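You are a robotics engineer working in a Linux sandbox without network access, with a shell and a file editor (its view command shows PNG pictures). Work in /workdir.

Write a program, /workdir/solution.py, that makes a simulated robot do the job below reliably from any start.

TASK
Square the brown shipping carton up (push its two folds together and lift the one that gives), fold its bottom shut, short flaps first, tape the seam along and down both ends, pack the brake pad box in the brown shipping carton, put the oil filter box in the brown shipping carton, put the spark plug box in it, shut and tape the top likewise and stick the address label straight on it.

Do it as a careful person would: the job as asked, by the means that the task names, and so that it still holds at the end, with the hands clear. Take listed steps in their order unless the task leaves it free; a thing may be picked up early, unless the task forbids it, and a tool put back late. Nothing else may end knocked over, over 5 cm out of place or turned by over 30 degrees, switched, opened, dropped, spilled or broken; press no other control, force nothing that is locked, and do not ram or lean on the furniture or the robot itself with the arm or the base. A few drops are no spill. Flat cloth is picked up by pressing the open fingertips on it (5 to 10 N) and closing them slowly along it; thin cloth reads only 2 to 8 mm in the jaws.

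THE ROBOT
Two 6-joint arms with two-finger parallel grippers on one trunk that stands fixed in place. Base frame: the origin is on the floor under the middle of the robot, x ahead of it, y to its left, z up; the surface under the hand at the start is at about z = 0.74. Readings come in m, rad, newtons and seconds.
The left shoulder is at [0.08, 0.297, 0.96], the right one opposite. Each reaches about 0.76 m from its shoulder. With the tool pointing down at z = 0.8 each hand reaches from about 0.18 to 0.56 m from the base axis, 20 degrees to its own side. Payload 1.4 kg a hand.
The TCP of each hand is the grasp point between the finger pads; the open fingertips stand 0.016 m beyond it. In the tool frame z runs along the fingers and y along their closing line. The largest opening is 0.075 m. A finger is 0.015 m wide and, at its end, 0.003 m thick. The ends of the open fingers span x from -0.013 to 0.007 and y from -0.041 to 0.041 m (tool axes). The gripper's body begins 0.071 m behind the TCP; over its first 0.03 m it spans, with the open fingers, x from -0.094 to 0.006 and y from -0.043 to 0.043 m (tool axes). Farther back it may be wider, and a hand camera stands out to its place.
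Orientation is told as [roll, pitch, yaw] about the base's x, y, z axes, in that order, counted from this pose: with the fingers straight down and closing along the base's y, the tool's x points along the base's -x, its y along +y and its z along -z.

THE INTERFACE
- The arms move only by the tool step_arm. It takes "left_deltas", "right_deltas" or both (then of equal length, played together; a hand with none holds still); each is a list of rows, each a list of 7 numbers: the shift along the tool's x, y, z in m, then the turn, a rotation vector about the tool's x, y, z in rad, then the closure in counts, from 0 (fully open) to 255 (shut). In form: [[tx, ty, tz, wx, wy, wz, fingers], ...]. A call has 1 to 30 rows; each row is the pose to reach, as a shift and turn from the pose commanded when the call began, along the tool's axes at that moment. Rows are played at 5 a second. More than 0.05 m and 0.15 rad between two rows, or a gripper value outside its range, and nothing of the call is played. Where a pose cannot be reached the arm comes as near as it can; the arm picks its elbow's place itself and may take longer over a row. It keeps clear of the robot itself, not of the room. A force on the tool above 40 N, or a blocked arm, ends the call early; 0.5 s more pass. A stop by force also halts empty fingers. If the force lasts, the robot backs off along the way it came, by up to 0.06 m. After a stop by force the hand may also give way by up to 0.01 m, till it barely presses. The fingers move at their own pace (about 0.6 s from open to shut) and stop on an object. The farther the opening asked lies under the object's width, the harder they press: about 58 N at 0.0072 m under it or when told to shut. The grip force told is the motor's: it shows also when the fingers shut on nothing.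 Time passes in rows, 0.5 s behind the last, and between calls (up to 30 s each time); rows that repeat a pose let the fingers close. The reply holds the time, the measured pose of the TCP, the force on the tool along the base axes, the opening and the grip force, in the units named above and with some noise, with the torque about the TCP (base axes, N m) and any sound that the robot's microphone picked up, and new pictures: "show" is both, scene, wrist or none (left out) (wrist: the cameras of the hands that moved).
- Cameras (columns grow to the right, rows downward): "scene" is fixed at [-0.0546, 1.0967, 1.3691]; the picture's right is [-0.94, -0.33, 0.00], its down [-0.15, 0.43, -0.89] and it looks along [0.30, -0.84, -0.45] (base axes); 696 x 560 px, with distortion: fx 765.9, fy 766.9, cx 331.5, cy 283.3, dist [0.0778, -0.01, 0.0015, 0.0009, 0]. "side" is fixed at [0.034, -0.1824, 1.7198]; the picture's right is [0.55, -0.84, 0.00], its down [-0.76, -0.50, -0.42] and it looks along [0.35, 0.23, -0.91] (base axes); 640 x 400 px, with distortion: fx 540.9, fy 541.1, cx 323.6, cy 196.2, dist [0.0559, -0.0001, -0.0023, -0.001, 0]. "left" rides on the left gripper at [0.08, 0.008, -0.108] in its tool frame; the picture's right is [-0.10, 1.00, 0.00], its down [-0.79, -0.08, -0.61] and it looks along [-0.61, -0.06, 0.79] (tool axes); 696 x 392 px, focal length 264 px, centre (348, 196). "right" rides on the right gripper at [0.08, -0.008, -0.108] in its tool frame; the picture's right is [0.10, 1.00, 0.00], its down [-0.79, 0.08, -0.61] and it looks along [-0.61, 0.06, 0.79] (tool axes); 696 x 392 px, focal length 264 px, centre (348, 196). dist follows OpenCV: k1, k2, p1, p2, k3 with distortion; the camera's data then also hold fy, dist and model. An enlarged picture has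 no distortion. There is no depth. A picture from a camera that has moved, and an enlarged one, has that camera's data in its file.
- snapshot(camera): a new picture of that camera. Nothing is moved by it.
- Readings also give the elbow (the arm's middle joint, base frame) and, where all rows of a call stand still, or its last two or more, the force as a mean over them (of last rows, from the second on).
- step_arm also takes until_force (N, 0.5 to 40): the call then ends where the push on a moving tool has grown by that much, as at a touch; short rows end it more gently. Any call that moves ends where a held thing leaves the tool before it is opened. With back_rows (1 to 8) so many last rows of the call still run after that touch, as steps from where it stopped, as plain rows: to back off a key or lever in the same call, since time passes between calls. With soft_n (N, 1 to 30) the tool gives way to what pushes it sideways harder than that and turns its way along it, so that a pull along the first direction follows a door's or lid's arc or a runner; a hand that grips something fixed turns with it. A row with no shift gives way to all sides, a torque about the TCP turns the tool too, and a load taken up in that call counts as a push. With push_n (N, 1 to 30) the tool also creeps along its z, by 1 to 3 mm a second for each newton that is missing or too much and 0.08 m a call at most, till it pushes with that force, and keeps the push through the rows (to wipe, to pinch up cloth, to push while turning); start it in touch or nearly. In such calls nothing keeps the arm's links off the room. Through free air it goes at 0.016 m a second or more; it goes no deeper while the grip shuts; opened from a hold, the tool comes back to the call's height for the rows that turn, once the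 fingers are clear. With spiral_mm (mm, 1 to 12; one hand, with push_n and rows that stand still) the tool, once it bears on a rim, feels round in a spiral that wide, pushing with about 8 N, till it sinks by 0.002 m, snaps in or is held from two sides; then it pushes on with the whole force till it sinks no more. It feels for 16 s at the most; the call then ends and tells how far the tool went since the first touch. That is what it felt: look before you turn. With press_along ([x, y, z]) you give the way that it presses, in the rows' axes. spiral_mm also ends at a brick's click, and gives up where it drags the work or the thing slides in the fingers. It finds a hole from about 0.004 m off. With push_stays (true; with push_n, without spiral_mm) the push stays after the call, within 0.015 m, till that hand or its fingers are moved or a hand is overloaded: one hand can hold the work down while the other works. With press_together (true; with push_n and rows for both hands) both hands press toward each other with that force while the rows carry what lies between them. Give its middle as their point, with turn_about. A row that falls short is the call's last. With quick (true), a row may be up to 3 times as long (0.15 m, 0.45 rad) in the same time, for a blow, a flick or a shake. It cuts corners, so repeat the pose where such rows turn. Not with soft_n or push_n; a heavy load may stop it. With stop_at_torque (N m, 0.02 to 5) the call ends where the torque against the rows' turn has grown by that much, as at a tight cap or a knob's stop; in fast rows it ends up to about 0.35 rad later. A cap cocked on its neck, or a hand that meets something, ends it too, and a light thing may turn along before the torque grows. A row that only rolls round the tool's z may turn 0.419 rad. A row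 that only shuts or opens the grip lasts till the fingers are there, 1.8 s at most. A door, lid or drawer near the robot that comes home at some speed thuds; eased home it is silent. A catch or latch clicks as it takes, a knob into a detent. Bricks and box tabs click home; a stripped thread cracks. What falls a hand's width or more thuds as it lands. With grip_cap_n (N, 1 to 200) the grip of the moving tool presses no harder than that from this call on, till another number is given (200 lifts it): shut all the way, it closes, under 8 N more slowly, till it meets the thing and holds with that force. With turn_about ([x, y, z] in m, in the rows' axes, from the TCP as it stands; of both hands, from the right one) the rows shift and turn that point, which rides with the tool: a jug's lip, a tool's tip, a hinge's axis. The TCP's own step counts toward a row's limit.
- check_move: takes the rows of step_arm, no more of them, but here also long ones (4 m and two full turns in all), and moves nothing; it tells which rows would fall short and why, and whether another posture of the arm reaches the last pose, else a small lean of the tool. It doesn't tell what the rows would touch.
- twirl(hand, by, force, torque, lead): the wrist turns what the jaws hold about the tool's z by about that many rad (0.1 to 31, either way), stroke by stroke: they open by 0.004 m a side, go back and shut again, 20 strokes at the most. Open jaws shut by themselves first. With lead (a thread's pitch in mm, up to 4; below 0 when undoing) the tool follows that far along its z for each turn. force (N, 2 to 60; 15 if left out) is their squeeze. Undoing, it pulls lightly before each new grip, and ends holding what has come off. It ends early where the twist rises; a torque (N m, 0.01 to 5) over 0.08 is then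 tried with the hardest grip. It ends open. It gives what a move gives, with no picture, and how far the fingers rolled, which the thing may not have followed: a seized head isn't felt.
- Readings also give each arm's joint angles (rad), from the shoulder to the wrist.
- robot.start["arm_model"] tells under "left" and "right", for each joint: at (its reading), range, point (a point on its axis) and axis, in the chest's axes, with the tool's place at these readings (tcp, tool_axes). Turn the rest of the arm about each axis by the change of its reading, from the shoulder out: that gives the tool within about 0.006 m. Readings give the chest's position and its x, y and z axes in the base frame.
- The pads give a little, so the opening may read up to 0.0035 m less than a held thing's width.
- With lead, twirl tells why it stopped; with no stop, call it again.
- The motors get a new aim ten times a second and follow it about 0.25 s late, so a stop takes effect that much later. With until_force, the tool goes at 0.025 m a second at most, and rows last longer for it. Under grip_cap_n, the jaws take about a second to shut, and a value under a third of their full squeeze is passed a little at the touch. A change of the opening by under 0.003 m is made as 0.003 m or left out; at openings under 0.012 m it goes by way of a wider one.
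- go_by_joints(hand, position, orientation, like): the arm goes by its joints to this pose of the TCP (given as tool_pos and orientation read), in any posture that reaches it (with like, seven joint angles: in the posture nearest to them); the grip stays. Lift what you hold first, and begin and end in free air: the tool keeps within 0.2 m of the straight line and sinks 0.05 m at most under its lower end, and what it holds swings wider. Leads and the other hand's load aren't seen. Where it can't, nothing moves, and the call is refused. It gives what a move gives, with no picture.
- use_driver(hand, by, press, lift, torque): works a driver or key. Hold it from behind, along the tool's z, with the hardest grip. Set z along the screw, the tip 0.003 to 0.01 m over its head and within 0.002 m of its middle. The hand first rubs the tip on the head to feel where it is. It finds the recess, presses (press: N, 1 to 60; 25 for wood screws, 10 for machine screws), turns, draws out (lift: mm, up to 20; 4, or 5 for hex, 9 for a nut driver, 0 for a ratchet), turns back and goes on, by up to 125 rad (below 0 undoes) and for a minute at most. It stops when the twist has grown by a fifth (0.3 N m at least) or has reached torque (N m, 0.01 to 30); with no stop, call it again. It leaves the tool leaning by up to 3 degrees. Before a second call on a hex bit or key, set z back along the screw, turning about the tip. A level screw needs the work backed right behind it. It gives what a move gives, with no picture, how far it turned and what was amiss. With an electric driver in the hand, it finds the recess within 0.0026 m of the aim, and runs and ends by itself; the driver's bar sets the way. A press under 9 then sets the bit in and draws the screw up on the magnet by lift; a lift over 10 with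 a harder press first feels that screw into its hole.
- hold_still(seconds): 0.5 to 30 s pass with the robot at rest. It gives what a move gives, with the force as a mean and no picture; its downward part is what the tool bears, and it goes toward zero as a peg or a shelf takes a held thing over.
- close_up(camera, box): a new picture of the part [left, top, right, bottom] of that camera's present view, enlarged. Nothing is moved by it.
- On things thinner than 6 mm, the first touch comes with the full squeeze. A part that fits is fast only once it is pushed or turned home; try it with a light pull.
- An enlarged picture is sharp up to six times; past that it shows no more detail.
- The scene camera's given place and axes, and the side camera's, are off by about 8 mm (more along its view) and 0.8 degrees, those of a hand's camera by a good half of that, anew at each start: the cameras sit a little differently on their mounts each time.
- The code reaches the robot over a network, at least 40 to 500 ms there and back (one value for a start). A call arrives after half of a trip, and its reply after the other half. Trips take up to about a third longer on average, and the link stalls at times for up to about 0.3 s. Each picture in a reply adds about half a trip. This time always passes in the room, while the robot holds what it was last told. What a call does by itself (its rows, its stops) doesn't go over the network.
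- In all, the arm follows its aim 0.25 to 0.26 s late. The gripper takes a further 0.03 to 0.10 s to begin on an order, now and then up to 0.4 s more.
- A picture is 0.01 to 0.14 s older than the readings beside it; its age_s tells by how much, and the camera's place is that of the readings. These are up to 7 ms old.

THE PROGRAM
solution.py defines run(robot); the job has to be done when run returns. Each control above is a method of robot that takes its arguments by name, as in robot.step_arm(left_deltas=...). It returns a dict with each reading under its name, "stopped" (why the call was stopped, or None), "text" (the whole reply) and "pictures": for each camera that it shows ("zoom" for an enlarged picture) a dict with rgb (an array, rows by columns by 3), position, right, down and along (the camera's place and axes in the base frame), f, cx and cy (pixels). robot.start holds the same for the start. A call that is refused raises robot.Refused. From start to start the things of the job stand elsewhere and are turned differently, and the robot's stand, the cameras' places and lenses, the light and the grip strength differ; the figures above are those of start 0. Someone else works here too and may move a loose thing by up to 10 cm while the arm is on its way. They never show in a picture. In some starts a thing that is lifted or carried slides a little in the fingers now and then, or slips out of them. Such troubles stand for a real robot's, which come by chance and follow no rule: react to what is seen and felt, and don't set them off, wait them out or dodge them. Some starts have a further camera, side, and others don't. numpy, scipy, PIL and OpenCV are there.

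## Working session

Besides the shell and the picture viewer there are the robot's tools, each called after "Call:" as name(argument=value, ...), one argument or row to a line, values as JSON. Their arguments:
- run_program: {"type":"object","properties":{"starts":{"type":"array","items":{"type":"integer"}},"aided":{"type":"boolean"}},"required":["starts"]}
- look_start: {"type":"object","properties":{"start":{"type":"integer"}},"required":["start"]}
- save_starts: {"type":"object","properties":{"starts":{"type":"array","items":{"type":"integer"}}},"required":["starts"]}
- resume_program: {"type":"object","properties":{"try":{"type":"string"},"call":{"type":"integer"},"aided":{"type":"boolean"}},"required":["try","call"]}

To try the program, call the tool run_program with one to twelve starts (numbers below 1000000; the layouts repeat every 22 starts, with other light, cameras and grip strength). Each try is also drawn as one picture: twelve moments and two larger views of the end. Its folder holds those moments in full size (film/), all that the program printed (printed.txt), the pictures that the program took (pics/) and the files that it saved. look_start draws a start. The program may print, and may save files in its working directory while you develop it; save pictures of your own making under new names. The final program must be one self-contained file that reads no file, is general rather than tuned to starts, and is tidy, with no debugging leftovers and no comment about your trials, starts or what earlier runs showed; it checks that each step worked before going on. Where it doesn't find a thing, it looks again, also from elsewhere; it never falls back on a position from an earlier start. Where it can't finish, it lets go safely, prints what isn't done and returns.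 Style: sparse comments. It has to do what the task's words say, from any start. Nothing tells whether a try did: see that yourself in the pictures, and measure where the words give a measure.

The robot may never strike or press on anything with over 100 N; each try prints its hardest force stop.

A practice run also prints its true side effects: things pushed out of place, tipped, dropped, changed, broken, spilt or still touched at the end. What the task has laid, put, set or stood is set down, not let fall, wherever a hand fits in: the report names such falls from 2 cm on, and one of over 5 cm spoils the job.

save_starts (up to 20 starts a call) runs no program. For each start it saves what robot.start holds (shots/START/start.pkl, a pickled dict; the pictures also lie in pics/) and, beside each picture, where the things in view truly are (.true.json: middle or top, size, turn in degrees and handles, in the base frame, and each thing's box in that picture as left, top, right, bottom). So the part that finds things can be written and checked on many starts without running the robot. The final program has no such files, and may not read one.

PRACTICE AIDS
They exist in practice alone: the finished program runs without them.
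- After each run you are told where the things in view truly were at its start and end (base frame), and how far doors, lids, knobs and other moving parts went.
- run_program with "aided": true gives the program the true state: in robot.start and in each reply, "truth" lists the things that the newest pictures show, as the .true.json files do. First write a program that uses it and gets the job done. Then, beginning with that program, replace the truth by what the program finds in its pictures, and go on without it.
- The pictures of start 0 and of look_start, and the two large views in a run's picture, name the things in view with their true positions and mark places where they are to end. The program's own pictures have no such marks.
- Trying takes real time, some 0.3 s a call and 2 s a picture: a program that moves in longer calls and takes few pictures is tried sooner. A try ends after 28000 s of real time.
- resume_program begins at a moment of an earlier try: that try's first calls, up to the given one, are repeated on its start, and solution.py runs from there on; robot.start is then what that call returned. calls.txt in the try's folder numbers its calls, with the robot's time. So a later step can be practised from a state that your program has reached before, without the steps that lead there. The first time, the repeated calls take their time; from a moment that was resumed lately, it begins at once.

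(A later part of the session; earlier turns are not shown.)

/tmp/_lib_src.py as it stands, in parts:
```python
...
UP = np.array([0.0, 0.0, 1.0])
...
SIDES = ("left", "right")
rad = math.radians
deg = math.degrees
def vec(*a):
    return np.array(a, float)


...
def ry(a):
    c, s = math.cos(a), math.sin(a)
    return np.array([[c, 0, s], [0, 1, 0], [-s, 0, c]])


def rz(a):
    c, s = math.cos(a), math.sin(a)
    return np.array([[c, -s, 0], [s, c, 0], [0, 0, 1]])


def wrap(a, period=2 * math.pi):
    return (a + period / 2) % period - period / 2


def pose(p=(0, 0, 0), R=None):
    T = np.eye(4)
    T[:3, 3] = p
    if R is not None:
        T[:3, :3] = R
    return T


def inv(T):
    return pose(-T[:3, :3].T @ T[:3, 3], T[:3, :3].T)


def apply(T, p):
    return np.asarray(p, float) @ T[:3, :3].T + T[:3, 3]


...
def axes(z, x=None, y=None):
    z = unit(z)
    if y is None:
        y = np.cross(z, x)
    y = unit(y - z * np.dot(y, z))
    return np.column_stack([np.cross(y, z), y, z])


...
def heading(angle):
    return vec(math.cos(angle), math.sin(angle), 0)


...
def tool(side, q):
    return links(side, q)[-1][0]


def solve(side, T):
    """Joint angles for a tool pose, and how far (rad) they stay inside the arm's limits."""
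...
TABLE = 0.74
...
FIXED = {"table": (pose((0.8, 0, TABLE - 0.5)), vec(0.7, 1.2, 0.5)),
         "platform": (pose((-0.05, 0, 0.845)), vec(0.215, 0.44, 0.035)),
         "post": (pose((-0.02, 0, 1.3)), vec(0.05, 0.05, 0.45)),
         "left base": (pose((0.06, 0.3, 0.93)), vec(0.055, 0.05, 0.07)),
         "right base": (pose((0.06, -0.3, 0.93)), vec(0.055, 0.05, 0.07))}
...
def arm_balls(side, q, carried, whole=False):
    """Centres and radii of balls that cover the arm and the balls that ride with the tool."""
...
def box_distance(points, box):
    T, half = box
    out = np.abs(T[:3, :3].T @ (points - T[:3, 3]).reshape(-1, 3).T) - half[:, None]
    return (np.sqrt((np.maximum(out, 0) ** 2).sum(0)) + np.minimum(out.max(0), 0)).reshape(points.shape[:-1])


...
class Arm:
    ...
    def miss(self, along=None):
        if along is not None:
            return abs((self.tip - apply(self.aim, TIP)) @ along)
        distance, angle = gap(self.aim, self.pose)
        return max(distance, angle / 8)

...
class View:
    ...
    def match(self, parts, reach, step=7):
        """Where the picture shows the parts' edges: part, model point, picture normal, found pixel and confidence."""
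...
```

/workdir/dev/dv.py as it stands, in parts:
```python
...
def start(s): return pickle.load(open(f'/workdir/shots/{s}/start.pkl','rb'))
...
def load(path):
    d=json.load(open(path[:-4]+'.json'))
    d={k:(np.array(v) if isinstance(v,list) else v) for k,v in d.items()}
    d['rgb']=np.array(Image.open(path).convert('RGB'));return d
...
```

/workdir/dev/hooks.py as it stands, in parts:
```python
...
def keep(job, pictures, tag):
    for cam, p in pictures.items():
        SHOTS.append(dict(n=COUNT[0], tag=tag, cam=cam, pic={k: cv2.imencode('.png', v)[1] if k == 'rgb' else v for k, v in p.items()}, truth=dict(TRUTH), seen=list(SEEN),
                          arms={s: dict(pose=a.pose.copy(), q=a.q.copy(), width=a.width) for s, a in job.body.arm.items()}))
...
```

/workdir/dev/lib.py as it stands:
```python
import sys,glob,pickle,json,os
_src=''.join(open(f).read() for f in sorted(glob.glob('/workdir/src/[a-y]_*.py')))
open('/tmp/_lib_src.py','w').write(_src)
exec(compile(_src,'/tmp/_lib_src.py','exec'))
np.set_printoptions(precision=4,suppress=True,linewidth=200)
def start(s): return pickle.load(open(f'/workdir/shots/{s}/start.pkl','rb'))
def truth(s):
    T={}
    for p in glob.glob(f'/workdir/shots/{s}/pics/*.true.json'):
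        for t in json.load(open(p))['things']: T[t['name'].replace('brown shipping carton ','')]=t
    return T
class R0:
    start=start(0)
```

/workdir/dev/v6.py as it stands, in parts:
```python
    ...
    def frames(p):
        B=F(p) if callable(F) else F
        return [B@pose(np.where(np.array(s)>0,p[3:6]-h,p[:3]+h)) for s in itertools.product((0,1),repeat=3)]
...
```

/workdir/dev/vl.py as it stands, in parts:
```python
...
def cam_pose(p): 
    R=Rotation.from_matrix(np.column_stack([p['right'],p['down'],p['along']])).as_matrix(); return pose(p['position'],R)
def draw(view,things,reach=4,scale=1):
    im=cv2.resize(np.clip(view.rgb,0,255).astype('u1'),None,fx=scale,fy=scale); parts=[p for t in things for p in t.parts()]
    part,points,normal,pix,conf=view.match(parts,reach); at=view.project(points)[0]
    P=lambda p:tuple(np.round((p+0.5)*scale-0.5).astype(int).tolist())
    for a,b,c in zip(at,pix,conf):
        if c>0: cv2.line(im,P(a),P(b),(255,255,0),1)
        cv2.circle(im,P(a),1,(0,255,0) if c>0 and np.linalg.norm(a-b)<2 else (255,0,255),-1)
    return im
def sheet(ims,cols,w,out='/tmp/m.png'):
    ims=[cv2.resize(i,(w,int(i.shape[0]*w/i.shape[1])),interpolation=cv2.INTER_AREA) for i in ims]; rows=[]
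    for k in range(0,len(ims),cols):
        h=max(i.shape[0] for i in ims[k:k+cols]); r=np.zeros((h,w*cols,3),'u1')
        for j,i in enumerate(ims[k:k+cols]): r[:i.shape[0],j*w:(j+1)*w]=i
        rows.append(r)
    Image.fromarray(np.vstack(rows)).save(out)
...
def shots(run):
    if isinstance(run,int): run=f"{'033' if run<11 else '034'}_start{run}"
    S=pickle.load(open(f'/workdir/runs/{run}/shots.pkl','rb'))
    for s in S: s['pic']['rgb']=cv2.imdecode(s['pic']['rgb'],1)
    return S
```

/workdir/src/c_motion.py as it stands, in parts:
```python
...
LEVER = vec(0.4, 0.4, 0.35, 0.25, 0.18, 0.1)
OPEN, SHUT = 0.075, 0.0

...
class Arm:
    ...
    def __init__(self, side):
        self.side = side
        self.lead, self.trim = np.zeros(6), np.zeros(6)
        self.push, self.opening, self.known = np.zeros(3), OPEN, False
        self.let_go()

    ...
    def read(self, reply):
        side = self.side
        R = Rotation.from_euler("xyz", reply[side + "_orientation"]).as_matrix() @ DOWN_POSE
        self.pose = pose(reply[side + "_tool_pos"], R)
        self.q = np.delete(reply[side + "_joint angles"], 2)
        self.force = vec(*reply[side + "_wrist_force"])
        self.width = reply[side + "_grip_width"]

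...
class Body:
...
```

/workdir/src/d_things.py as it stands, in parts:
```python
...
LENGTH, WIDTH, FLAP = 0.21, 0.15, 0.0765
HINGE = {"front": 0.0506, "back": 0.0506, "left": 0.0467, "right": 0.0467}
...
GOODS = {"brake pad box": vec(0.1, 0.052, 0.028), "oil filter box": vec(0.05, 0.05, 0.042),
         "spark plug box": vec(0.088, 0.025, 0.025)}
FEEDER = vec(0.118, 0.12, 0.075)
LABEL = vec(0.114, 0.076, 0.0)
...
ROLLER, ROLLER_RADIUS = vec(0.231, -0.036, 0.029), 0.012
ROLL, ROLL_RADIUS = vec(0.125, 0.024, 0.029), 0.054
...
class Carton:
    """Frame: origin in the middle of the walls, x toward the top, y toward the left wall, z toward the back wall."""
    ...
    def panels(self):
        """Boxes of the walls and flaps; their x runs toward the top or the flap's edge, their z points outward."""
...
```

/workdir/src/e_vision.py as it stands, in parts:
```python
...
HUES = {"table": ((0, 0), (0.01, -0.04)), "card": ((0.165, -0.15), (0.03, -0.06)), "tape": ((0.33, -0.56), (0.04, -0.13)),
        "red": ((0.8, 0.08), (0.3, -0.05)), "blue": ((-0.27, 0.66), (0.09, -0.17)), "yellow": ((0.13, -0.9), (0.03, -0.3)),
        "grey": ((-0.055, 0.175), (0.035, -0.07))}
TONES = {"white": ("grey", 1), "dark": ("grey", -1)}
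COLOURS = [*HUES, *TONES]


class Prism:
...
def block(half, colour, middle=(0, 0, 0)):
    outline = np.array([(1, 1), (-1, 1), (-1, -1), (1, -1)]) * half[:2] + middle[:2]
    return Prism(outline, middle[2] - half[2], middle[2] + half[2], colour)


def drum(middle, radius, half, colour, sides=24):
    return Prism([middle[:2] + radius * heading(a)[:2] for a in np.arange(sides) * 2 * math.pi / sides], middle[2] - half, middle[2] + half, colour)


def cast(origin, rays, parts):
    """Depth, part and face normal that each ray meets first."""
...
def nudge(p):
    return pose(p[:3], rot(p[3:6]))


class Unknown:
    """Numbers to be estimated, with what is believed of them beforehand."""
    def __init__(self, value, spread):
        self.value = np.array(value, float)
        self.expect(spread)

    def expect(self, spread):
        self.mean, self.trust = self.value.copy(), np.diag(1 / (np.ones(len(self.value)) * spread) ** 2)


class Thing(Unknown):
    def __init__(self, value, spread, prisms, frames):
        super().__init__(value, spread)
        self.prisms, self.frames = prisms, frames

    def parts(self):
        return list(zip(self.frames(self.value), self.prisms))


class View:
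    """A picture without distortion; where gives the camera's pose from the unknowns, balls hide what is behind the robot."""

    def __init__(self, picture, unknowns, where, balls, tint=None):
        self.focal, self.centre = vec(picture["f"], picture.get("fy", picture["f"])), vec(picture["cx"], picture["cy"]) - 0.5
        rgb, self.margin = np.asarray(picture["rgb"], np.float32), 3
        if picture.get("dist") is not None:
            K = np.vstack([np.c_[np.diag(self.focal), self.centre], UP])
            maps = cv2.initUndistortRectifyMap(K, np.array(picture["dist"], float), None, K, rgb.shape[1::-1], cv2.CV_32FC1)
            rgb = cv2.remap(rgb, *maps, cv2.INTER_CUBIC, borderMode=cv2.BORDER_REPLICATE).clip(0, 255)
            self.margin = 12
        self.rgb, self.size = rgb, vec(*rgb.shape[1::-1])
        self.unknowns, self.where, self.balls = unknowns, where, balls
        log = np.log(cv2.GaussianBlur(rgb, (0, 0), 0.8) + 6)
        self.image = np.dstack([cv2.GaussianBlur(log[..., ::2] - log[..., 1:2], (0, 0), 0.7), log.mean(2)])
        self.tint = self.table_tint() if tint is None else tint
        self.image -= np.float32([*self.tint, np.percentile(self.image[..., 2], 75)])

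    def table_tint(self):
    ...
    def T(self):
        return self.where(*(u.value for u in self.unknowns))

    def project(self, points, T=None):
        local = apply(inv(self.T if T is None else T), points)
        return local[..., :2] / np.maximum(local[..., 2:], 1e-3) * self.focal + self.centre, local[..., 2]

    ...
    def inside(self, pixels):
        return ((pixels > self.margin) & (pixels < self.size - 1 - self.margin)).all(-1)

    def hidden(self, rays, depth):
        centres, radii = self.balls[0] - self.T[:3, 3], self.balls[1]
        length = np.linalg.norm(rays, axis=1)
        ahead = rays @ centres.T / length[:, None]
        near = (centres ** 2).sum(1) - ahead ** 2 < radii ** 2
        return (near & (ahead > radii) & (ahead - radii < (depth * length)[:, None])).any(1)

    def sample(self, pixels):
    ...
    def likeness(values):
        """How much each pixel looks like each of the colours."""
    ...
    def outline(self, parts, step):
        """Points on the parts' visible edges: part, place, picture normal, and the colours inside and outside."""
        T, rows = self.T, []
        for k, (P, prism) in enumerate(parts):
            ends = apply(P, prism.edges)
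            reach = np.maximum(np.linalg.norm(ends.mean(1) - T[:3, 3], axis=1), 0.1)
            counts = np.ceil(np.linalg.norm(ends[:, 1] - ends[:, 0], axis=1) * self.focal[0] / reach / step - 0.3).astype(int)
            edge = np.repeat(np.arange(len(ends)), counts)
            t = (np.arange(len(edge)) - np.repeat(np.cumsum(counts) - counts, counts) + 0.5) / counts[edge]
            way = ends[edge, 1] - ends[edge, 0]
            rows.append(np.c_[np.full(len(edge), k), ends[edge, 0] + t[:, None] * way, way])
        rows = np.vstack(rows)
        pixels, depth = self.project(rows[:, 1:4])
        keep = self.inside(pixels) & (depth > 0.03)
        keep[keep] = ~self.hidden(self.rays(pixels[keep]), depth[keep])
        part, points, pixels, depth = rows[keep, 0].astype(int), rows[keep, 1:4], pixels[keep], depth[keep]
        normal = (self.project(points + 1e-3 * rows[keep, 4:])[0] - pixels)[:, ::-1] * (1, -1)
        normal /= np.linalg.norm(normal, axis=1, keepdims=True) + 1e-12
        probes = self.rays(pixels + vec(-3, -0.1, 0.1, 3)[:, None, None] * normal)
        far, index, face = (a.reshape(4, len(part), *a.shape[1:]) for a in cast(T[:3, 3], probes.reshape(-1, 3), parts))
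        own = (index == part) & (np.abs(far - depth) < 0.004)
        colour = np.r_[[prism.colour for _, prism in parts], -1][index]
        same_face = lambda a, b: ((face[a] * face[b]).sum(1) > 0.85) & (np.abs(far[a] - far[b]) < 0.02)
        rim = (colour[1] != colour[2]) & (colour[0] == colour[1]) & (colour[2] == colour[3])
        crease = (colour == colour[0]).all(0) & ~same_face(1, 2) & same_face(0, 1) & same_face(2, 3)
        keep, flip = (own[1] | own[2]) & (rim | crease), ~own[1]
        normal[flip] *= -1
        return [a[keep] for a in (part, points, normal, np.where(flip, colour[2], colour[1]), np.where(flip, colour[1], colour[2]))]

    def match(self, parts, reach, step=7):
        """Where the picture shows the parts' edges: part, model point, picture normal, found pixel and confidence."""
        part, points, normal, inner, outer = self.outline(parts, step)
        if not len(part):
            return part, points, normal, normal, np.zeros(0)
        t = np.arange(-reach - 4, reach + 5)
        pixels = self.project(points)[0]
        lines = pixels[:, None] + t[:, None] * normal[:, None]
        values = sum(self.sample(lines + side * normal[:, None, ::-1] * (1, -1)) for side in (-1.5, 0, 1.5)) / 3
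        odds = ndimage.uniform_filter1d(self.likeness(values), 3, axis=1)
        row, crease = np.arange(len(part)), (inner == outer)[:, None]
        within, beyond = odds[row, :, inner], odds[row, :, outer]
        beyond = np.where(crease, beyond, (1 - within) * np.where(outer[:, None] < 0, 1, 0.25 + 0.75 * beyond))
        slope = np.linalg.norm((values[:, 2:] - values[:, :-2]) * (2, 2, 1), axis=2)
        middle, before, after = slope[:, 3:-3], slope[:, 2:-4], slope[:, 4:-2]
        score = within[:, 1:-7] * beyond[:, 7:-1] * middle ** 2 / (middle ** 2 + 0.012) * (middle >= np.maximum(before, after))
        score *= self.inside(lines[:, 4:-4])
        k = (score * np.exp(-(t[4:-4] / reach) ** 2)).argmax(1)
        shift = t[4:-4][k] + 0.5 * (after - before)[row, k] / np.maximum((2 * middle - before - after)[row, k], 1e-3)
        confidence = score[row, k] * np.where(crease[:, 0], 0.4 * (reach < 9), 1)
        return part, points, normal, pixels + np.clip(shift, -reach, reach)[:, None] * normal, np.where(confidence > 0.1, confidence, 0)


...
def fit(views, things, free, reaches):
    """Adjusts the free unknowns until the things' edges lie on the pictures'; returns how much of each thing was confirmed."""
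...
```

View /tmp/m.png

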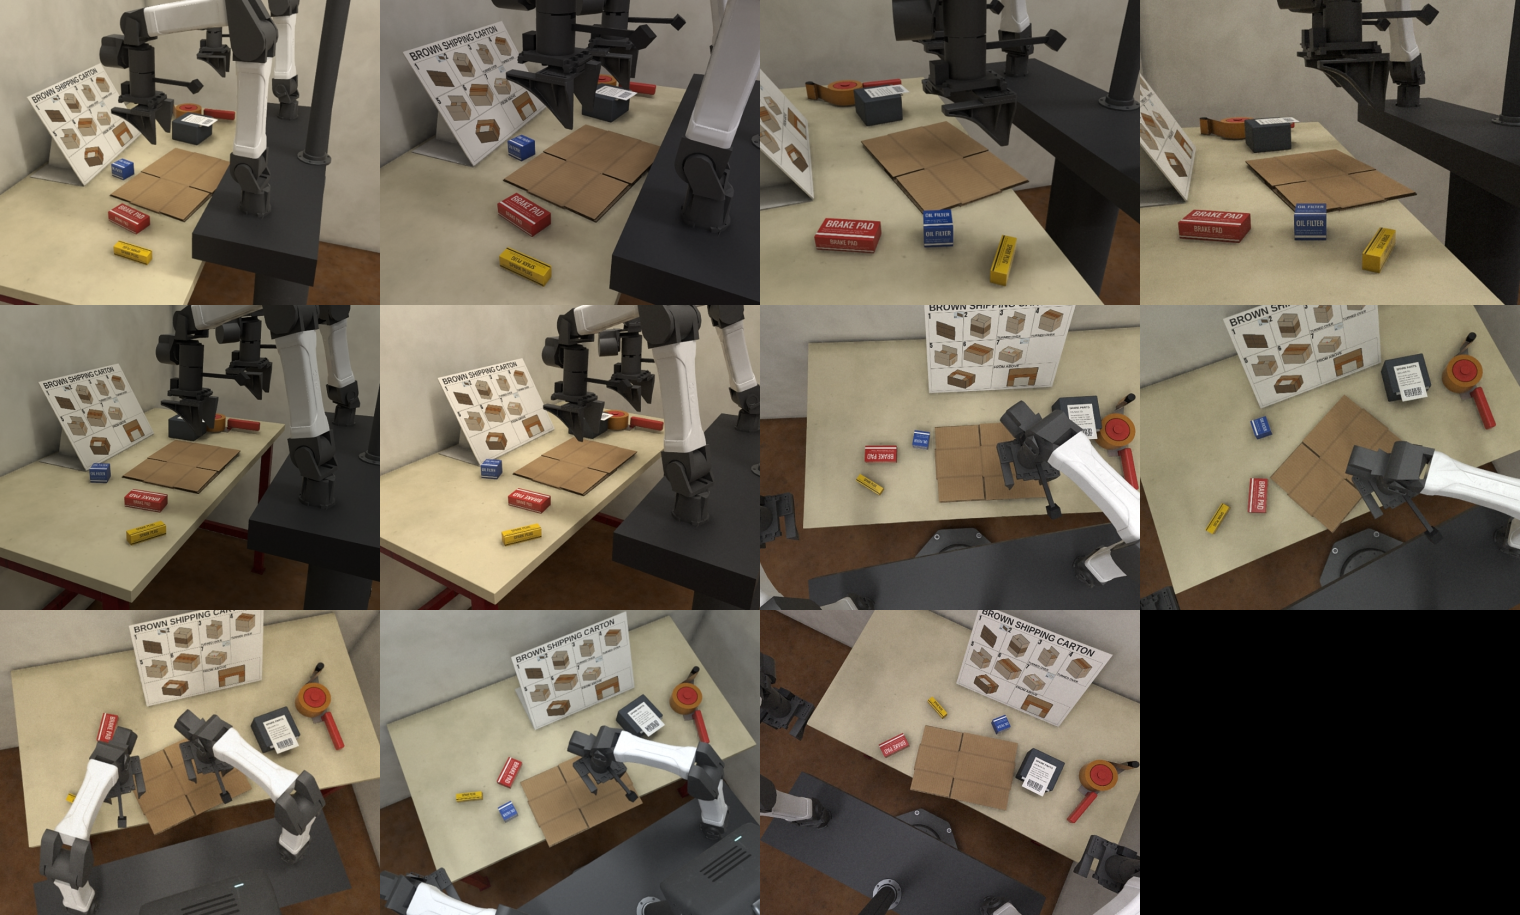

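```bash
cd /workdir; python3 - <<'E'
p='src/e_vision.py'; s=open(p).read()
s=s.replace('''        "grey": ((-0.055, 0.175), (0.035, -0.07))}''','''        "floor": ((0.29, -0.3), (0.04, -0.07)), "grey": ((-0.055, 0.175), (0.035, -0.07))}''')
s=s.replace('''COLOURS = [*HUES, *TONES]
''','''COLOURS = [*HUES, *TONES]
CELL = 4
''')
s=s.replace('''    def __init__(self, value, spread, prisms, frames):
        super().__init__(value, spread)
        self.prisms, self.frames = prisms, frames

    def parts(self):
        return list(zip(self.frames(self.value), self.prisms))
''','''    """Prisms whose frames follow from its numbers; the first three of these are x, y and yaw."""

    def __init__(self, value, spread, prisms, frames):
        super().__init__(value, spread)
        self.prisms, self.frames = prisms, frames

    def parts(self, value=None):
        return list(zip(self.frames(self.value if value is None else value), self.prisms))
''')
s=s.replace('''        self.value = np.array(value, float)
        self.expect(spread)

    def expect(self, spread):
        self.mean, self.trust = self.value.copy(), np.diag(1 / (np.ones(len(self.value)) * spread) ** 2)
''','''        self.trust = np.diag(1 / (np.ones(len(value)) * spread) ** 2)
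        self.expect(value)

    def expect(self, value):
        self.value = self.mean = np.array(value, float)
''')
s=s.replace('''balls hide what is behind the robot."""

    def __init__(self, picture, unknowns, where, balls, tint=None):''','''balls stand for the robot."""

    def __init__(self, picture, unknowns, where, balls):''')
s=s.replace('''        self.unknowns, self.where, self.balls = unknowns, where, balls
''','''        self.unknowns, self.where, self.known = unknowns, where, (None, None)
''')
s=s.replace('''        self.tint = self.table_tint() if tint is None else tint
        self.image -= np.float32([*self.tint, np.percentile(self.image[..., 2], 75)])
''','''        self.image -= np.float32([*self.table_tint(), np.percentile(self.image[..., 2], 75)])
        self.odds = self.likeness(self.image[CELL // 2::CELL, CELL // 2::CELL])
        self.cover = self.robot_depth(*balls)
''')
s=s.replace('''        return self.where(*(u.value for u in self.unknowns))
''','''        values = [u.value for u in self.unknowns]
        key = np.concatenate(values).tobytes()
        if key != self.known[0]:
            self.known = key, self.where(*values)
        return self.known[1]
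''')
s=s.replace('''    def hidden(self, rays, depth):
        centres, radii = self.balls[0] - self.T[:3, 3], self.balls[1]
        length = np.linalg.norm(rays, axis=1)
        ahead = rays @ centres.T / length[:, None]
        near = (centres ** 2).sum(1) - ahead ** 2 < radii ** 2
        return (near & (ahead > radii) & (ahead - radii < (depth * length)[:, None])).any(1)
''','''    def robot_depth(self, centres, radii):
        rays = self.rays(np.indices(self.odds.shape[:2])[::-1].reshape(2, -1).T * CELL + CELL // 2)
        origin, length = self.T[:3, 3], np.linalg.norm(rays, axis=1)
        depth = cast(origin, rays, [(T, block(half, "dark")) for name, (T, half) in FIXED.items() if name != "table"])[0]
        for centre, radius in zip(centres - origin, radii):
            ahead = rays @ centre / length
            near = (centre @ centre - ahead ** 2 < (radius + 0.02 * ahead) ** 2) & (ahead > radius)
            depth[near] = np.minimum(depth[near], (ahead[near] - radius) / length[near])
        return depth.reshape(self.odds.shape[:2])

    def visible(self, pixels, depth):
        cells = np.clip(pixels, 0, self.size - CELL).astype(int) // CELL
        return self.inside(pixels) & (depth > 0.03) & (depth < self.cover[cells[..., 1], cells[..., 0]])

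    def render(self, parts):
        """The colour of the parts in each cell of the picture, -1 beside them, and roughly their depth."""
        colours, depths, camera = np.full(self.cover.shape, -1, np.int32), np.full(self.cover.shape, 9.0), inv(self.T)
        for ends, colour in sorted(((apply(camera @ T, prism.edges), prism.colour) for T, prism in parts), key=lambda part: part[1] != 0):
            a, b = ends.reshape(-1, 3), ends[:, ::-1].reshape(-1, 3)
            if a[:, 2].min() < 0.03:
                a = (a + (b - a) * np.maximum(0.03 - a[:, 2:], 0) / (b - a + 1e-9)[:, 2:])[np.maximum(a, b)[:, 2] > 0.03]
            if len(a):
                hull = cv2.convexHull(np.int32((a[:, :2] / a[:, 2:] * self.focal + self.centre - CELL // 2) * 8 / CELL))
                cv2.fillConvexPoly(colours, hull, colour, shift=3)
                cv2.fillConvexPoly(depths, hull, a[:, 2].mean(), shift=3)
        return colours, depths

    def overlap(self, parts, screen):
        """How far the cells that the parts would fill, where no screen hides them, are of their colour."""
        colours, depths = self.render(parts)
        shown = depths < screen
        return (self.odds[shown, colours[shown]] - 0.3).sum()
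''')
s=s.replace('''        keep = self.inside(pixels) & (depth > 0.03)
        keep[keep] = ~self.hidden(self.rays(pixels[keep]), depth[keep])
''','''        keep = self.visible(pixels, depth)
''')
s=s.replace('''        pixels = self.project(points)[0]
        lines =''','''        pixels, depth = self.project(points)
        lines =''')
s=s.replace("score *= self.inside(lines[:, 4:-4])","score *= self.visible(lines[:, 4:-4], depth[:, None])")
s+='''

def climb(views, thing, seeds, steps, others=()):
    """From the best of the seeds, the numbers at which the thing's silhouettes cover the most of its colour."""
    screens = [np.minimum(view.cover, view.render([part for other in others for part in other.parts()])[1]) for view in views]

    def scored(value):
        parts = thing.parts(value)
        return sum(view.overlap(parts, screen) for view, screen in zip(views, screens)), tuple(value)
    best = max(map(scored, seeds))
    moves = np.eye(len(steps), len(thing.value)) * np.array(steps)[:, None]
    for scale in (1, 0.5, 0.25):
        for _ in range(8):
            before = best
            for move in scale * moves:
                best = max(best, scored(best[1] + move), scored(best[1] - move), key=lambda option: option[0])
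            if best is before:
                break
    return np.array(best[1])
'''
open(p,'w').write(s)
E
cat > src/f_models.py <<'E'


# ---------------------------------------------------------------- models of the things

FLAPS = [(wall, end) for end in END for wall in HINGE]


def on_table(p):
    return pose((p[0], p[1], TABLE), rz(p[2]))


def rigid(spread, prisms, offset=np.eye(4)):
    return Thing(np.zeros(3), spread, prisms, lambda p: [on_table(p) @ offset] * len(prisms))


def gun_prisms():
    return [drum(ROLL, ROLL_RADIUS, 0.024, "tape"), drum(ROLL + 0.024 * UP, 0.037, 0.0005, "red"),
            block(vec(0.0635, 0.0105, 0.0145), "red", (0.0015, 0, 0.0295)), drum(ROLLER, ROLLER_RADIUS, 0.026, "dark", 12)]


def carton_at(p):
    """The carton by x, y, yaw, the walls' angle, its quarter turns from lying on the front wall, and the flaps' angles."""
    turns = round(p[4]) % 4
    height = HEIGHTS[turns] - (turns % 2 == 0) * WIDTH / 2 * (1 - math.sin(p[3]))
    return Carton(on_table(p) @ pose(height * UP, ry(turns * math.pi / 2)), p[3], zip(FLAPS, p[5:]))


def models():
    """The table's origin is the middle of its front edge, the leaflet's that of its board's foot."""
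    flat = np.r_[0, 0, 0, rad(2), np.zeros(9)]
    things = {"table": rigid((0.1, 0.2, 0.2), [block(TABLETOP / 2, "table", TABLETOP / 2 * (1, 0, -1))]),
              "carton": Thing(flat, [0.03, 0.03, 0.3] + [0.01] * 10, [block(half, "card") for _, half in carton_at(flat).panels().values()],
                              lambda p: [T for T, _ in carton_at(p).panels().values()]),
              "leaflet": rigid((0.05, 0.05, 0.2), [block(vec(0.001, 0.21, 0.1525), "white", (0, 0, 0.1525))], pose(R=ry(rad(30)))),
              "gun": rigid((0.03, 0.03, 0.3), gun_prisms()),
              "feeder": rigid((0.03, 0.03, 0.3), [block(vec(0.054, 0.059, 0.037), "dark", (0.002, 0, 0.037)),
                                                  block(LABEL / 2 + (0, 0, 0.0002), "white", (-0.026, 0, FEEDER[2]))])}
    for (name, size), colour in zip(GOODS.items(), ("red", "blue", "yellow")):
        things[name] = rigid((0.03, 0.03, 0.5), [block(size / 2, colour, (0, 0, size[2] / 2))])
    return things
E
cat > src/g_eyes.py <<'E'


# ---------------------------------------------------------------- looking

class Eyes:
    def __init__(self, body):
        self.body, self.things, self.views = body, models(), []
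        self.placed = []
        self.offsets = {side: Unknown(np.zeros(6), 0.03) for side in SIDES}
        self.mounts = {camera: Unknown(np.zeros(6), [0.004] * 3 + [0.008] * 3 if camera in SIDES else [0.008, 0.008, 0.015] + [0.014] * 3)
                       for camera in body.robot.start["pictures"]}

    def view(self, camera, picture):
        arms = self.body.arm
        C = pose(picture["position"], axes(picture["along"], x=picture["right"]))
        balls = [arm_balls(side, arm.q, arm.balls(arm.width), whole=True) for side, arm in arms.items()]
        balls = np.vstack([centres[0] for centres, _ in balls]), np.concatenate([radii for _, radii in balls])
        if camera not in SIDES:
            return View(picture, [self.mounts[camera]], lambda mount: C @ nudge(mount), balls)
        q = arms[camera].q - arms[camera].offsets
        M = inv(tool(camera, q)) @ C
        return View(picture, [self.mounts[camera], self.offsets[camera], Unknown(np.zeros(6), PLAY)],
                    lambda mount, offsets, play: tool(camera, q + offsets + play) @ M @ nudge(mount), balls)

    def others(self, name):
        return [self.things[other] for other in self.placed if other not in (name, "table")]

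    def seeds(self, views, name):
        """Places all over the table where the pictures show the colour of the thing's first part."""
        thing = self.things[name]
        T, prism = thing.parts(np.r_[0, 0, 0, thing.value[3:]])[0]
        mark = apply(T, prism.edges.mean((0, 1)))
        grid = np.stack([*np.mgrid[0.15:0.95:0.008, -0.85:0.65:0.008], np.full((100, 188), mark[2])], -1)
        votes, voters = np.zeros(grid.shape[:2]), np.full(grid.shape[:2], 0.5)
        for view in views:
            pixels, depth = view.project(grid)
            column, row = np.moveaxis(np.clip(pixels, 0, view.size - CELL).astype(int) // CELL, -1, 0)
            free = view.visible(pixels, depth) & (view.render([part for other in self.others(name) for part in other.parts()])[0][row, column] < 0)
            votes += free * view.odds[row, column, prism.colour]
            voters += free
        if "table" in self.placed:
            votes *= box_distance(grid, (on_table(self.things["table"].value) @ pose(TABLETOP / 2 * (1, 0, 0)), TABLETOP / 2 + UP)) < 0
        votes = ndimage.gaussian_filter(votes / voters, np.median(np.ptp(prism.edges, (0, 1))) / 0.02)
        peaks = np.argsort(-(votes * (votes == ndimage.maximum_filter(votes, 9))).ravel())[:2]
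        return [np.r_[(spot - rz(yaw) @ mark)[:2], yaw, thing.value[3:]] for spot in grid.reshape(-1, 3)[peaks]
                for yaw in np.radians(np.arange(-90, 90, 15) if name in GOODS else np.arange(-45, 61, 15))]

    def search(self, views, name, seeds=None):
        thing = self.things[name]
        thing.expect(climb(views, thing, seeds or self.seeds(views, name), (0.016, 0.016, 0.12), self.others(name)))
        self.placed += [name] * (name not in self.placed)

    def calibrate(self, views, reaches):
        things = [self.things[name] for name in self.placed]
        fit(views, things, list({id(u): u for view in views for u in view.unknowns}.values()) + things, reaches)
E
python3 - <<'E'
p='/workdir/src/d_things.py'; s=open(p).read()
s=s.replace('''END = {''','''HEIGHTS = (0.0785, 0.126, 0.0785, 0.0523)
END = {''').replace('''FEEDER = vec''','''TABLETOP = vec(0.636, 1.2, 0.018)
FEEDER = vec''')
open(p,'w').write(s)
p='/workdir/src/c_motion.py'; s=open(p).read()
s=s.replace('''OPEN, SHUT''','''PLAY = 0.005
OPEN, SHUT''',1)
s=s.replace('''        self.lead, self.trim = np.zeros(6), np.zeros(6)
        self.push,''','''        self.lead, self.trim, self.offsets = np.zeros(6), np.zeros(6), np.zeros(6)
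        self.push,''')
open(p,'w').write(s)
E
cat > dev/w1.py <<'E'
from vl import *
import time
def setup(k):
    S=shots(k)
    class R: start=start(k)
    body=Body(R); return S,body,Eyes(body)
def mkview(e,s):
    for side,a in e.body.arm.items(): a.q=s['arms'][side]['q']+a.offsets; a.width=s['arms'][side]['width']
    v=e.view(s['cam'],s['pic']); v.cam=s['cam']; v.shot=s; return v
def truths(T):
    xy=lambda n,d=0:vec(*T[n]['centre'][:2],rad(T[n]['yaw']+d))
    o={n:xy(n) for n in GOODS}; o['feeder']=xy('label feeder',90); g=T['red tape gun']; o['gun']=vec(*g['handles'][0][:2],rad(g['yaw']))
    l=xy('leaflet',90); o['leaflet']=l-0.0965*heading(l[2])
    c=xy('brown shipping carton',90); o['carton']=c+0.075*heading(c[2]-math.pi/2)
    return o
def errs(e,T):
    out=''
    for n,t in truths(T).items():
        if n in e.placed:
            d=e.things[n].value[:3]-t; per=math.pi/2 if n[0]=='o' else math.pi if n in GOODS else 2*math.pi
            s=e.things[n].seen.sum(0)
            out+=f" {n[:2]} {1000*d[0]:.0f},{1000*d[1]:.0f},{deg(wrap(d[2],per)):.0f} ({s[0]/max(s[1],1):.2f})"
    return out
def survey(k):
    S,body,e=setup(k); t=time.time()
    V=[mkview(e,s) for s in S]; t1=time.time()
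    e.search(V,'table',[vec(x,y,0) for x in (0.15,0.25,0.35) for y in (-0.2,-0.1,0)])
    e.search(V,'carton'); t2=time.time()
    e.calibrate(V,(40,25,12,6)); t3=time.time()
    for side in SIDES: body.arm[side].offsets=e.offsets[side].value
    for n in ('leaflet','gun','feeder',*GOODS): e.search(V,n)
    t4=time.time()
    e.calibrate(V,(12,6,4,3)); t5=time.time()
    print(k,errs(e,S[-1]['truth']),e.things['table'].value.round(2),np.round(np.diff([t,t1,t2,t3,t4,t5])).astype(int),flush=True)
    return e,V
if __name__=='__main__':
    for k in map(int,sys.argv[1:]): e,V=survey(k)
    for s in SIDES: print(np.degrees(e.offsets[s].value).round(1),np.degrees(np.sqrt(np.diag(e.offsets[s].covariance))).round(2))
    sheet([draw(v,[e.things[n] for n in e.placed]) for v in V[1:3]+V[6:12]+V[-2:]],2,780)
E
cd dev; export OMP_NUM_THREADS=1 OPENBLAS_NUM_THREADS=1; python3 w1.py 2
```

```text
Traceback (most recent call last):
  File "/workdir/dev/w1.py", line 37, in <module>
    for k in map(int,sys.argv[1:]): e,V=survey(k)
                                        ~~~~~~^^^
  File "/workdir/dev/w1.py", line 34, in survey
    print(k,errs(e,S[-1]['truth']),e.things['table'].value.round(2),np.round(np.diff([t,t1,t2,t3,t4,t5])).astype(int),flush=True)
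            ~~~~^^^^^^^^^^^^^^^^^^
  File "/workdir/dev/w1.py", line 18, in errs
    for n,t in truths(T).items():
               ~~~~~~^^^
  File "/workdir/dev/w1.py", line 13, in truths
    l=xy('leaflet',90); o['leaflet']=l-0.0965*heading(l[2])
  File "/workdir/dev/w1.py", line 11, in <lambda>
    xy=lambda n,d=0:vec(*T[n]['centre'][:2],rad(T[n]['yaw']+d))
                         ~^^^
KeyError: 'leaflet'
```

```bash
cd /workdir/dev; sed -i "s/^    l=xy('leaflet',90)/    if 'leaflet' in T: l=xy('leaflet',90)/; s/errs(e,S\[-1\]\['truth'\])/errs(e,{**truth(k),**S[-1]['truth']})/" w1.py; sed -i '1i import os; os.environ["OMP_NUM_THREADS"]=os.environ["OPENBLAS_NUM_THREADS"]="1"' lib.py; python3 w1.py 2
```

```text
2  br -7,-4,-0 (0.71) oi -8,-5,0 (0.74) sp -4,-4,-0 (0.59) fe -18,11,47 (0.18) gu -11,-0,0 (0.69) ca -11,-4,-1 (0.84) [ 0.31 -0.02 -0.05] [1 1 2 1 2]
[ 2.2 -0.4  0.9  0.3  2.3  1.8] [0.33 0.48 0.59 0.39 0.28 0.5 ]
[-0.3 -0.3  1.2  2.5  1.8  2.6] [0.31 0.38 0.49 0.33 0.23 0.48]
```

View /tmp/m.png

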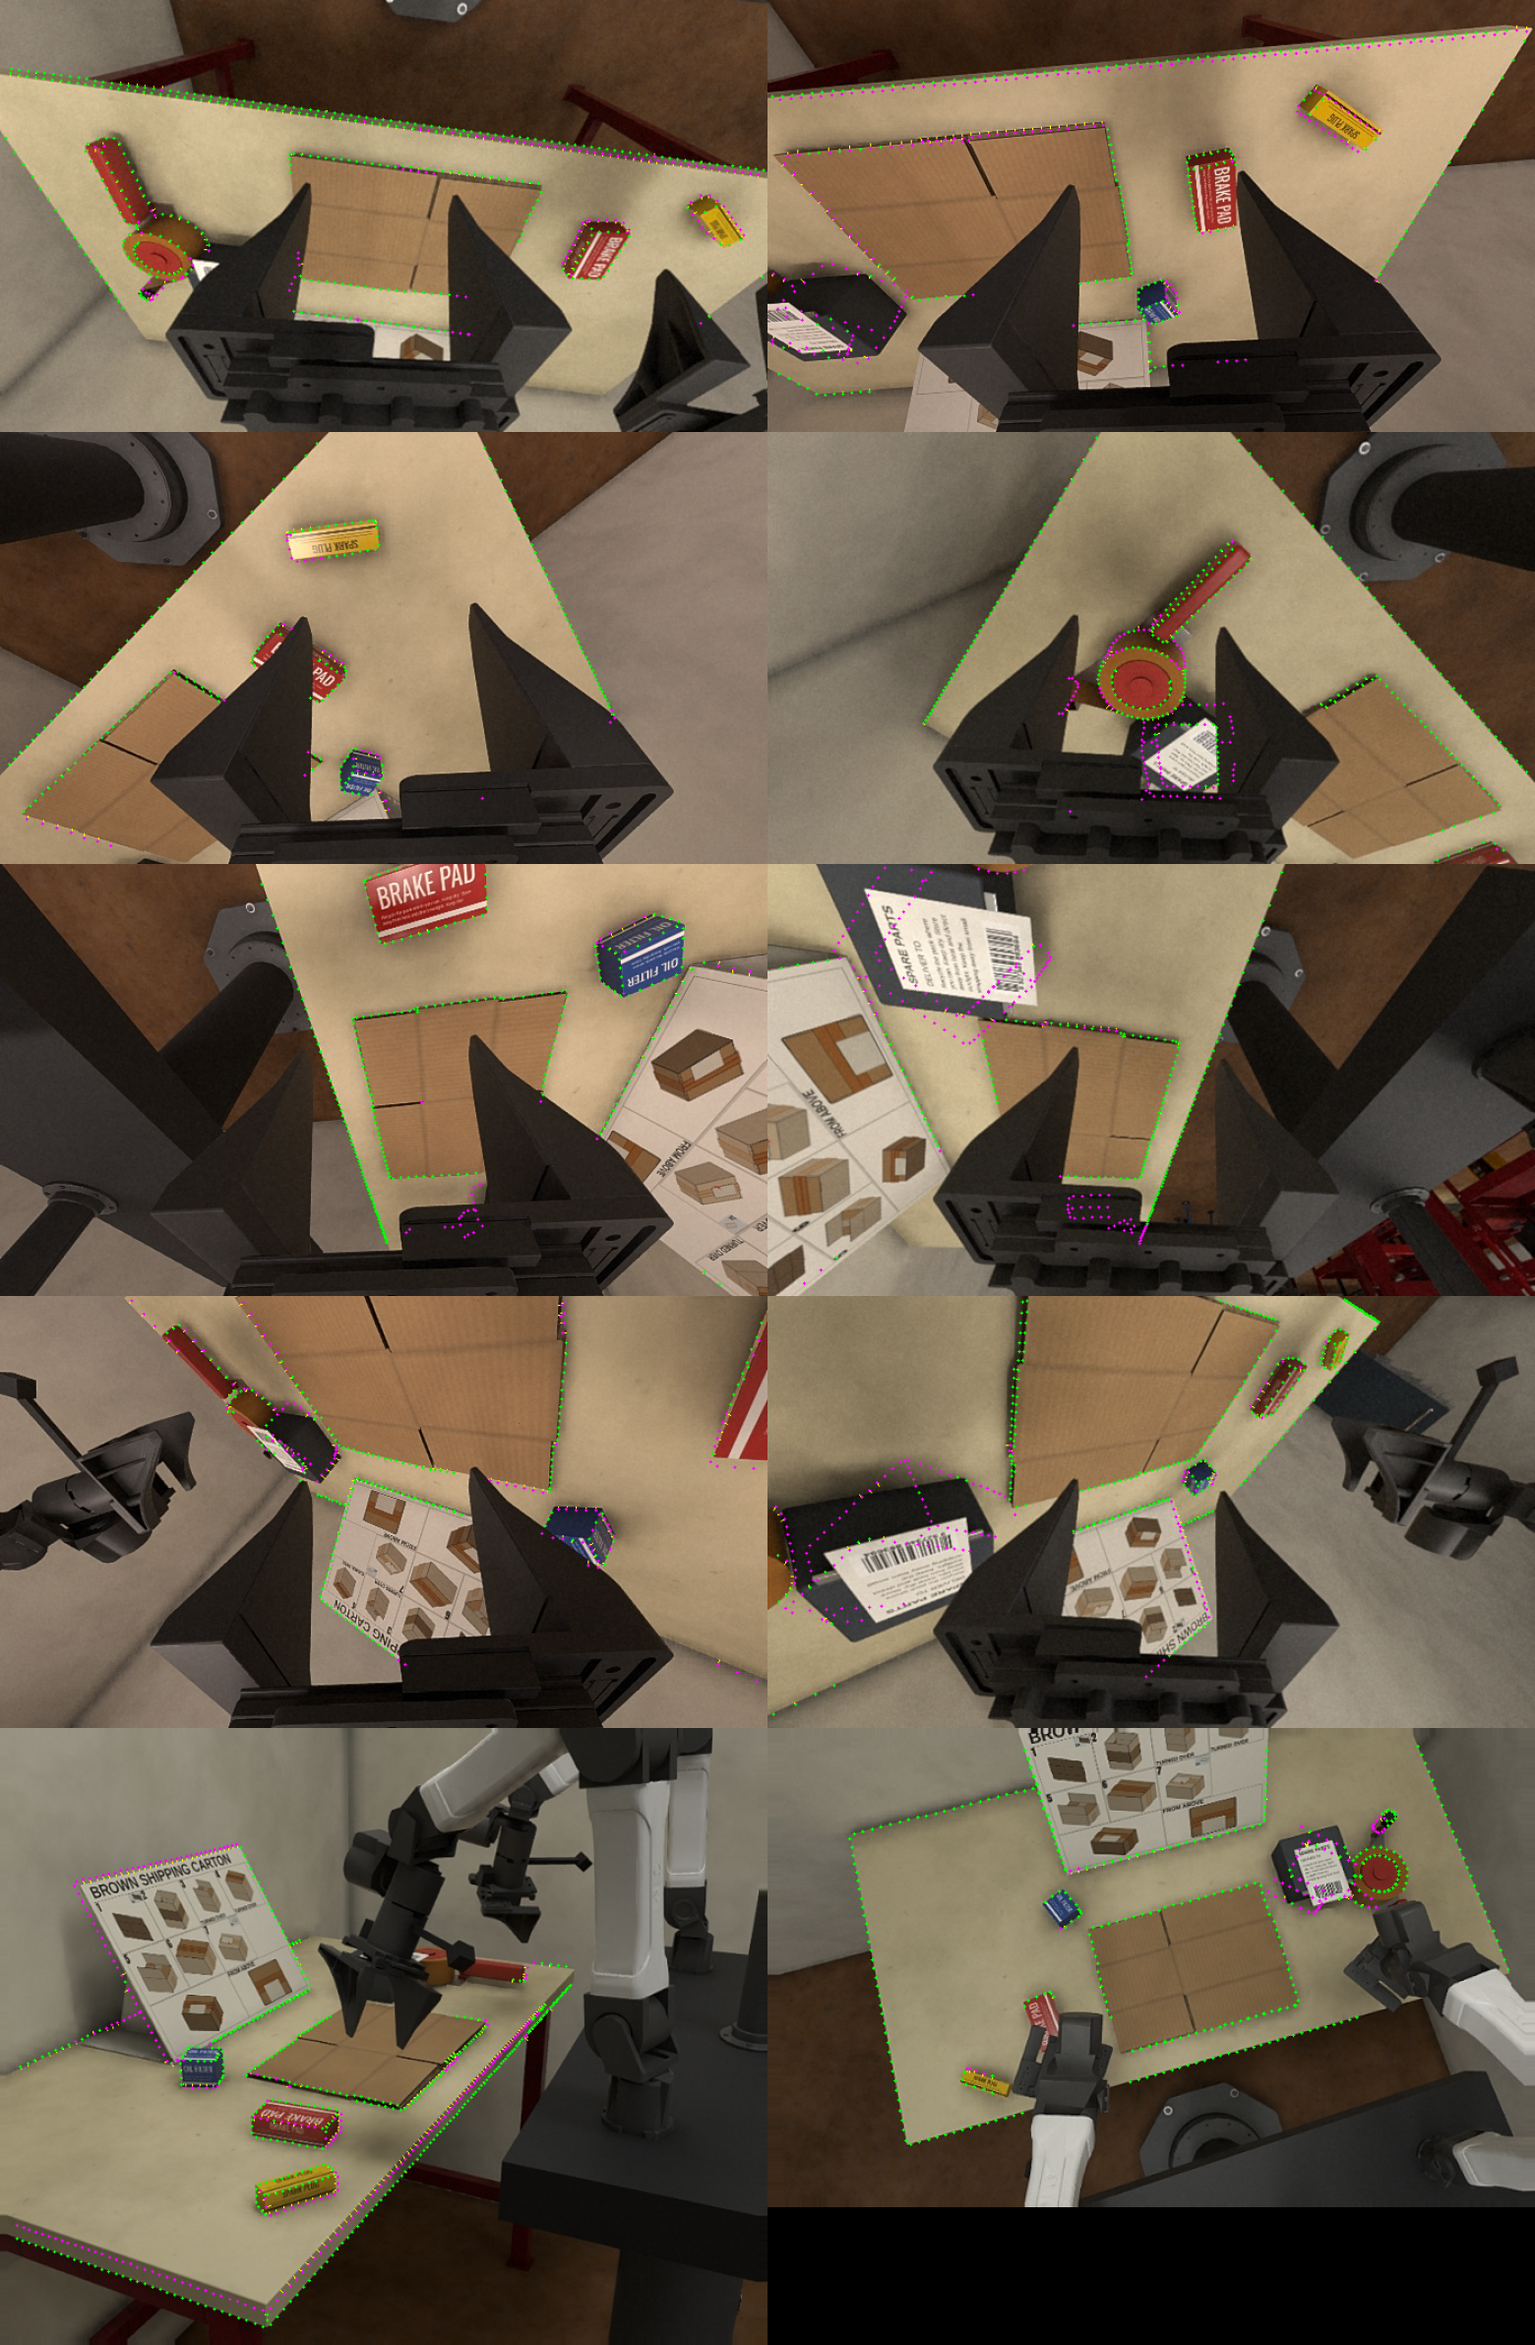

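```bash
cd /workdir; python3 - <<'E'
p='src/g_eyes.py'; s=open(p).read()
s=s.replace("arm_balls(side, arm.q, arm.balls(arm.width), whole=True)","arm_balls(side, arm.q, np.vstack([arm.balls(arm.width), RACK]), whole=True)")
s=s.replace('''class Eyes:''','''RACK = np.array([(-0.025, y, -0.066, 0.011) for y in np.linspace(-0.04, 0.04, 9)])


class Eyes:''')
open(p,'w').write(s)
E
cd dev; cat > w2.py <<'E'
from w1 import *
from multiprocessing import Pool
def one(k):
    S,body,e=setup(k); V=[mkview(e,s) for s in S]; T=truths({**truth(k),**S[-1]['truth']})
    e.search(V,'table',[vec(x,y,0) for x in (0.15,0.25,0.35) for y in (-0.2,-0.1,0)]); e.search(V,'carton'); e.calibrate(V,(40,25,12,6)); e.search(V,'leaflet')
    for n,t in T.items():
        if n=='leaflet': continue
        th=e.things[n]; th.expect(np.r_[t,th.value[3:]]); th.trust[:3,:3]=np.diag(1/vec(.0004,.0004,.005)**2); e.placed+=[n]*(n not in e.placed)
    e.calibrate(V,(20,12,6))
    for v in V:
        if v.cam in SIDES:
            C=v.T; v.unknowns=[Unknown(np.zeros(6),[.01]*3+[.03]*3)]; v.where=lambda p,C=C:C@nudge(p)
    e.calibrate(V,(8,6,4,3))
    things=[e.things[n] for n in e.placed]; parts=[p for t in things for p in t.parts()]; names=[(n,i) for n in e.placed for i in range(len(e.things[n].prisms))]
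    E={}
    for v in V:
        part,pts,normal,pix,conf=v.match(parts,6); at,depth=v.project(pts); miss=((pix-at)*normal).sum(1)
        slope=np.c_[normal*v.focal,-(normal*(at-v.centre)).sum(1)]/depth[:,None]@v.T[:3,:3].T
        for i in range(len(part)):
            P,pr=parts[part[i]]; l=apply(inv(P),pts[i]); a,b=pr.edges[:,0],pr.edges[:,1]
            j=np.argmin(np.linalg.norm(l-a,axis=1)+np.linalg.norm(l-b,axis=1)-np.linalg.norm(a-b,axis=1))
            E.setdefault((*names[part[i]],tuple(((a[j]+b[j])*500).round().astype(int).tolist())),[]).append((*(slope[i]@P[:3,:3]),miss[i],conf[i]))
    print(k,errs(e,{**truth(k),**S[-1]['truth']}),flush=True)
    return E,[(v.cam,v.shot['arms'].get(v.cam),cam_pose(v.shot['pic']),v.T,v.unknowns[0].covariance) for v in V]
if __name__=='__main__':
    R=Pool(2).map(one,range(22)); pickle.dump(R,open('/tmp/w2.pkl','wb'))
E
cat > w3.py <<'E'
from lib import *
R=pickle.load(open('/tmp/w2.pkl','rb')); E={}
for e,_ in R:
    for k,v in e.items(): E.setdefault(k,[]).extend(v)
for k in sorted(E):
    A=np.array(E[k]); n=len(A); A=A[A[:,4]>0]
    if n<150 or not len(A): continue
    d=np.zeros(3)
    for _ in range(10):
        w=A[:,4]/(1+((A[:,3]-A[:,:3]@d)/1.5)**2); d=np.linalg.solve((A[:,:3].T*w)@A[:,:3]+np.eye(3)*w.sum()*3e3,(A[:,:3].T*w)@A[:,3])
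    if np.abs(d).max()>float(sys.argv[1]) or len(A)/n<0.4: print(k,n,f'{len(A)/n:.2f}',(1000*d).round(1),f'med {np.median(A[:,3]):.1f}')
E
python3 w2.py | head -4; python3 w3.py 0.0013
```

```text
3  br 0,0,-0 (0.83) oi -0,-0,-0 (0.76) sp 0,-0,0 (0.80) fe -0,-0,-0 (0.74) gu 1,0,0 (0.70) le 31,629,87 (0.07) ca -1,0,-0 (0.95)
0  br 0,0,0 (0.89) oi 0,0,-0 (0.65) sp 0,-0,-0 (0.84) fe -0,-1,-0 (0.74) gu 1,0,0 (0.71) ca -1,0,-0 (0.95)
1  br 0,0,-0 (0.87) oi -0,-0,-0 (0.63) sp 0,0,-0 (0.78) fe -0,-1,0 (0.68) gu 1,1,1 (0.78) ca -1,-0,-1 (0.91)
4  br 0,-0,0 (0.92) oi 0,0,0 (0.73) sp -0,0,0 (0.86) fe -0,-0,-0 (0.74) gu 0,0,0 (0.79) ca -0,-0,-0 (0.96)multiprocessing.pool.RemoteTraceback: 
"""
Traceback (most recent call last):
  File "/workdir/dev/w2.py", line 23, in one
    print(k,errs(e,{**truth(k),**S[-1]['truth']}),flush=True)
    ~~~~~^^^^^^^^^^^^^^^^^^^^^^^^^^^^^^^^^^^^^^^^^^^^^^^^^^^^
BrokenPipeError: [Errno 32] Broken pipe
"""

The above exception was the direct cause of the following exception:

Traceback (most recent call last):
  File "/workdir/dev/w2.py", line 26, in <module>
    R=Pool(2).map(one,range(22)); pickle.dump(R,open('/tmp/w2.pkl','wb'))
BrokenPipeError: [Errno 32] Broken pipe
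Traceback (most recent call last):
  File "/workdir/dev/w3.py", line 2, in <module>
    R=pickle.load(open('/tmp/w2.pkl','rb')); E={}
                  ~~~~^^^^^^^^^^^^^^^^^^^^
FileNotFoundError: [Errno 2] No such file or directory: '/tmp/w2.pkl'
```

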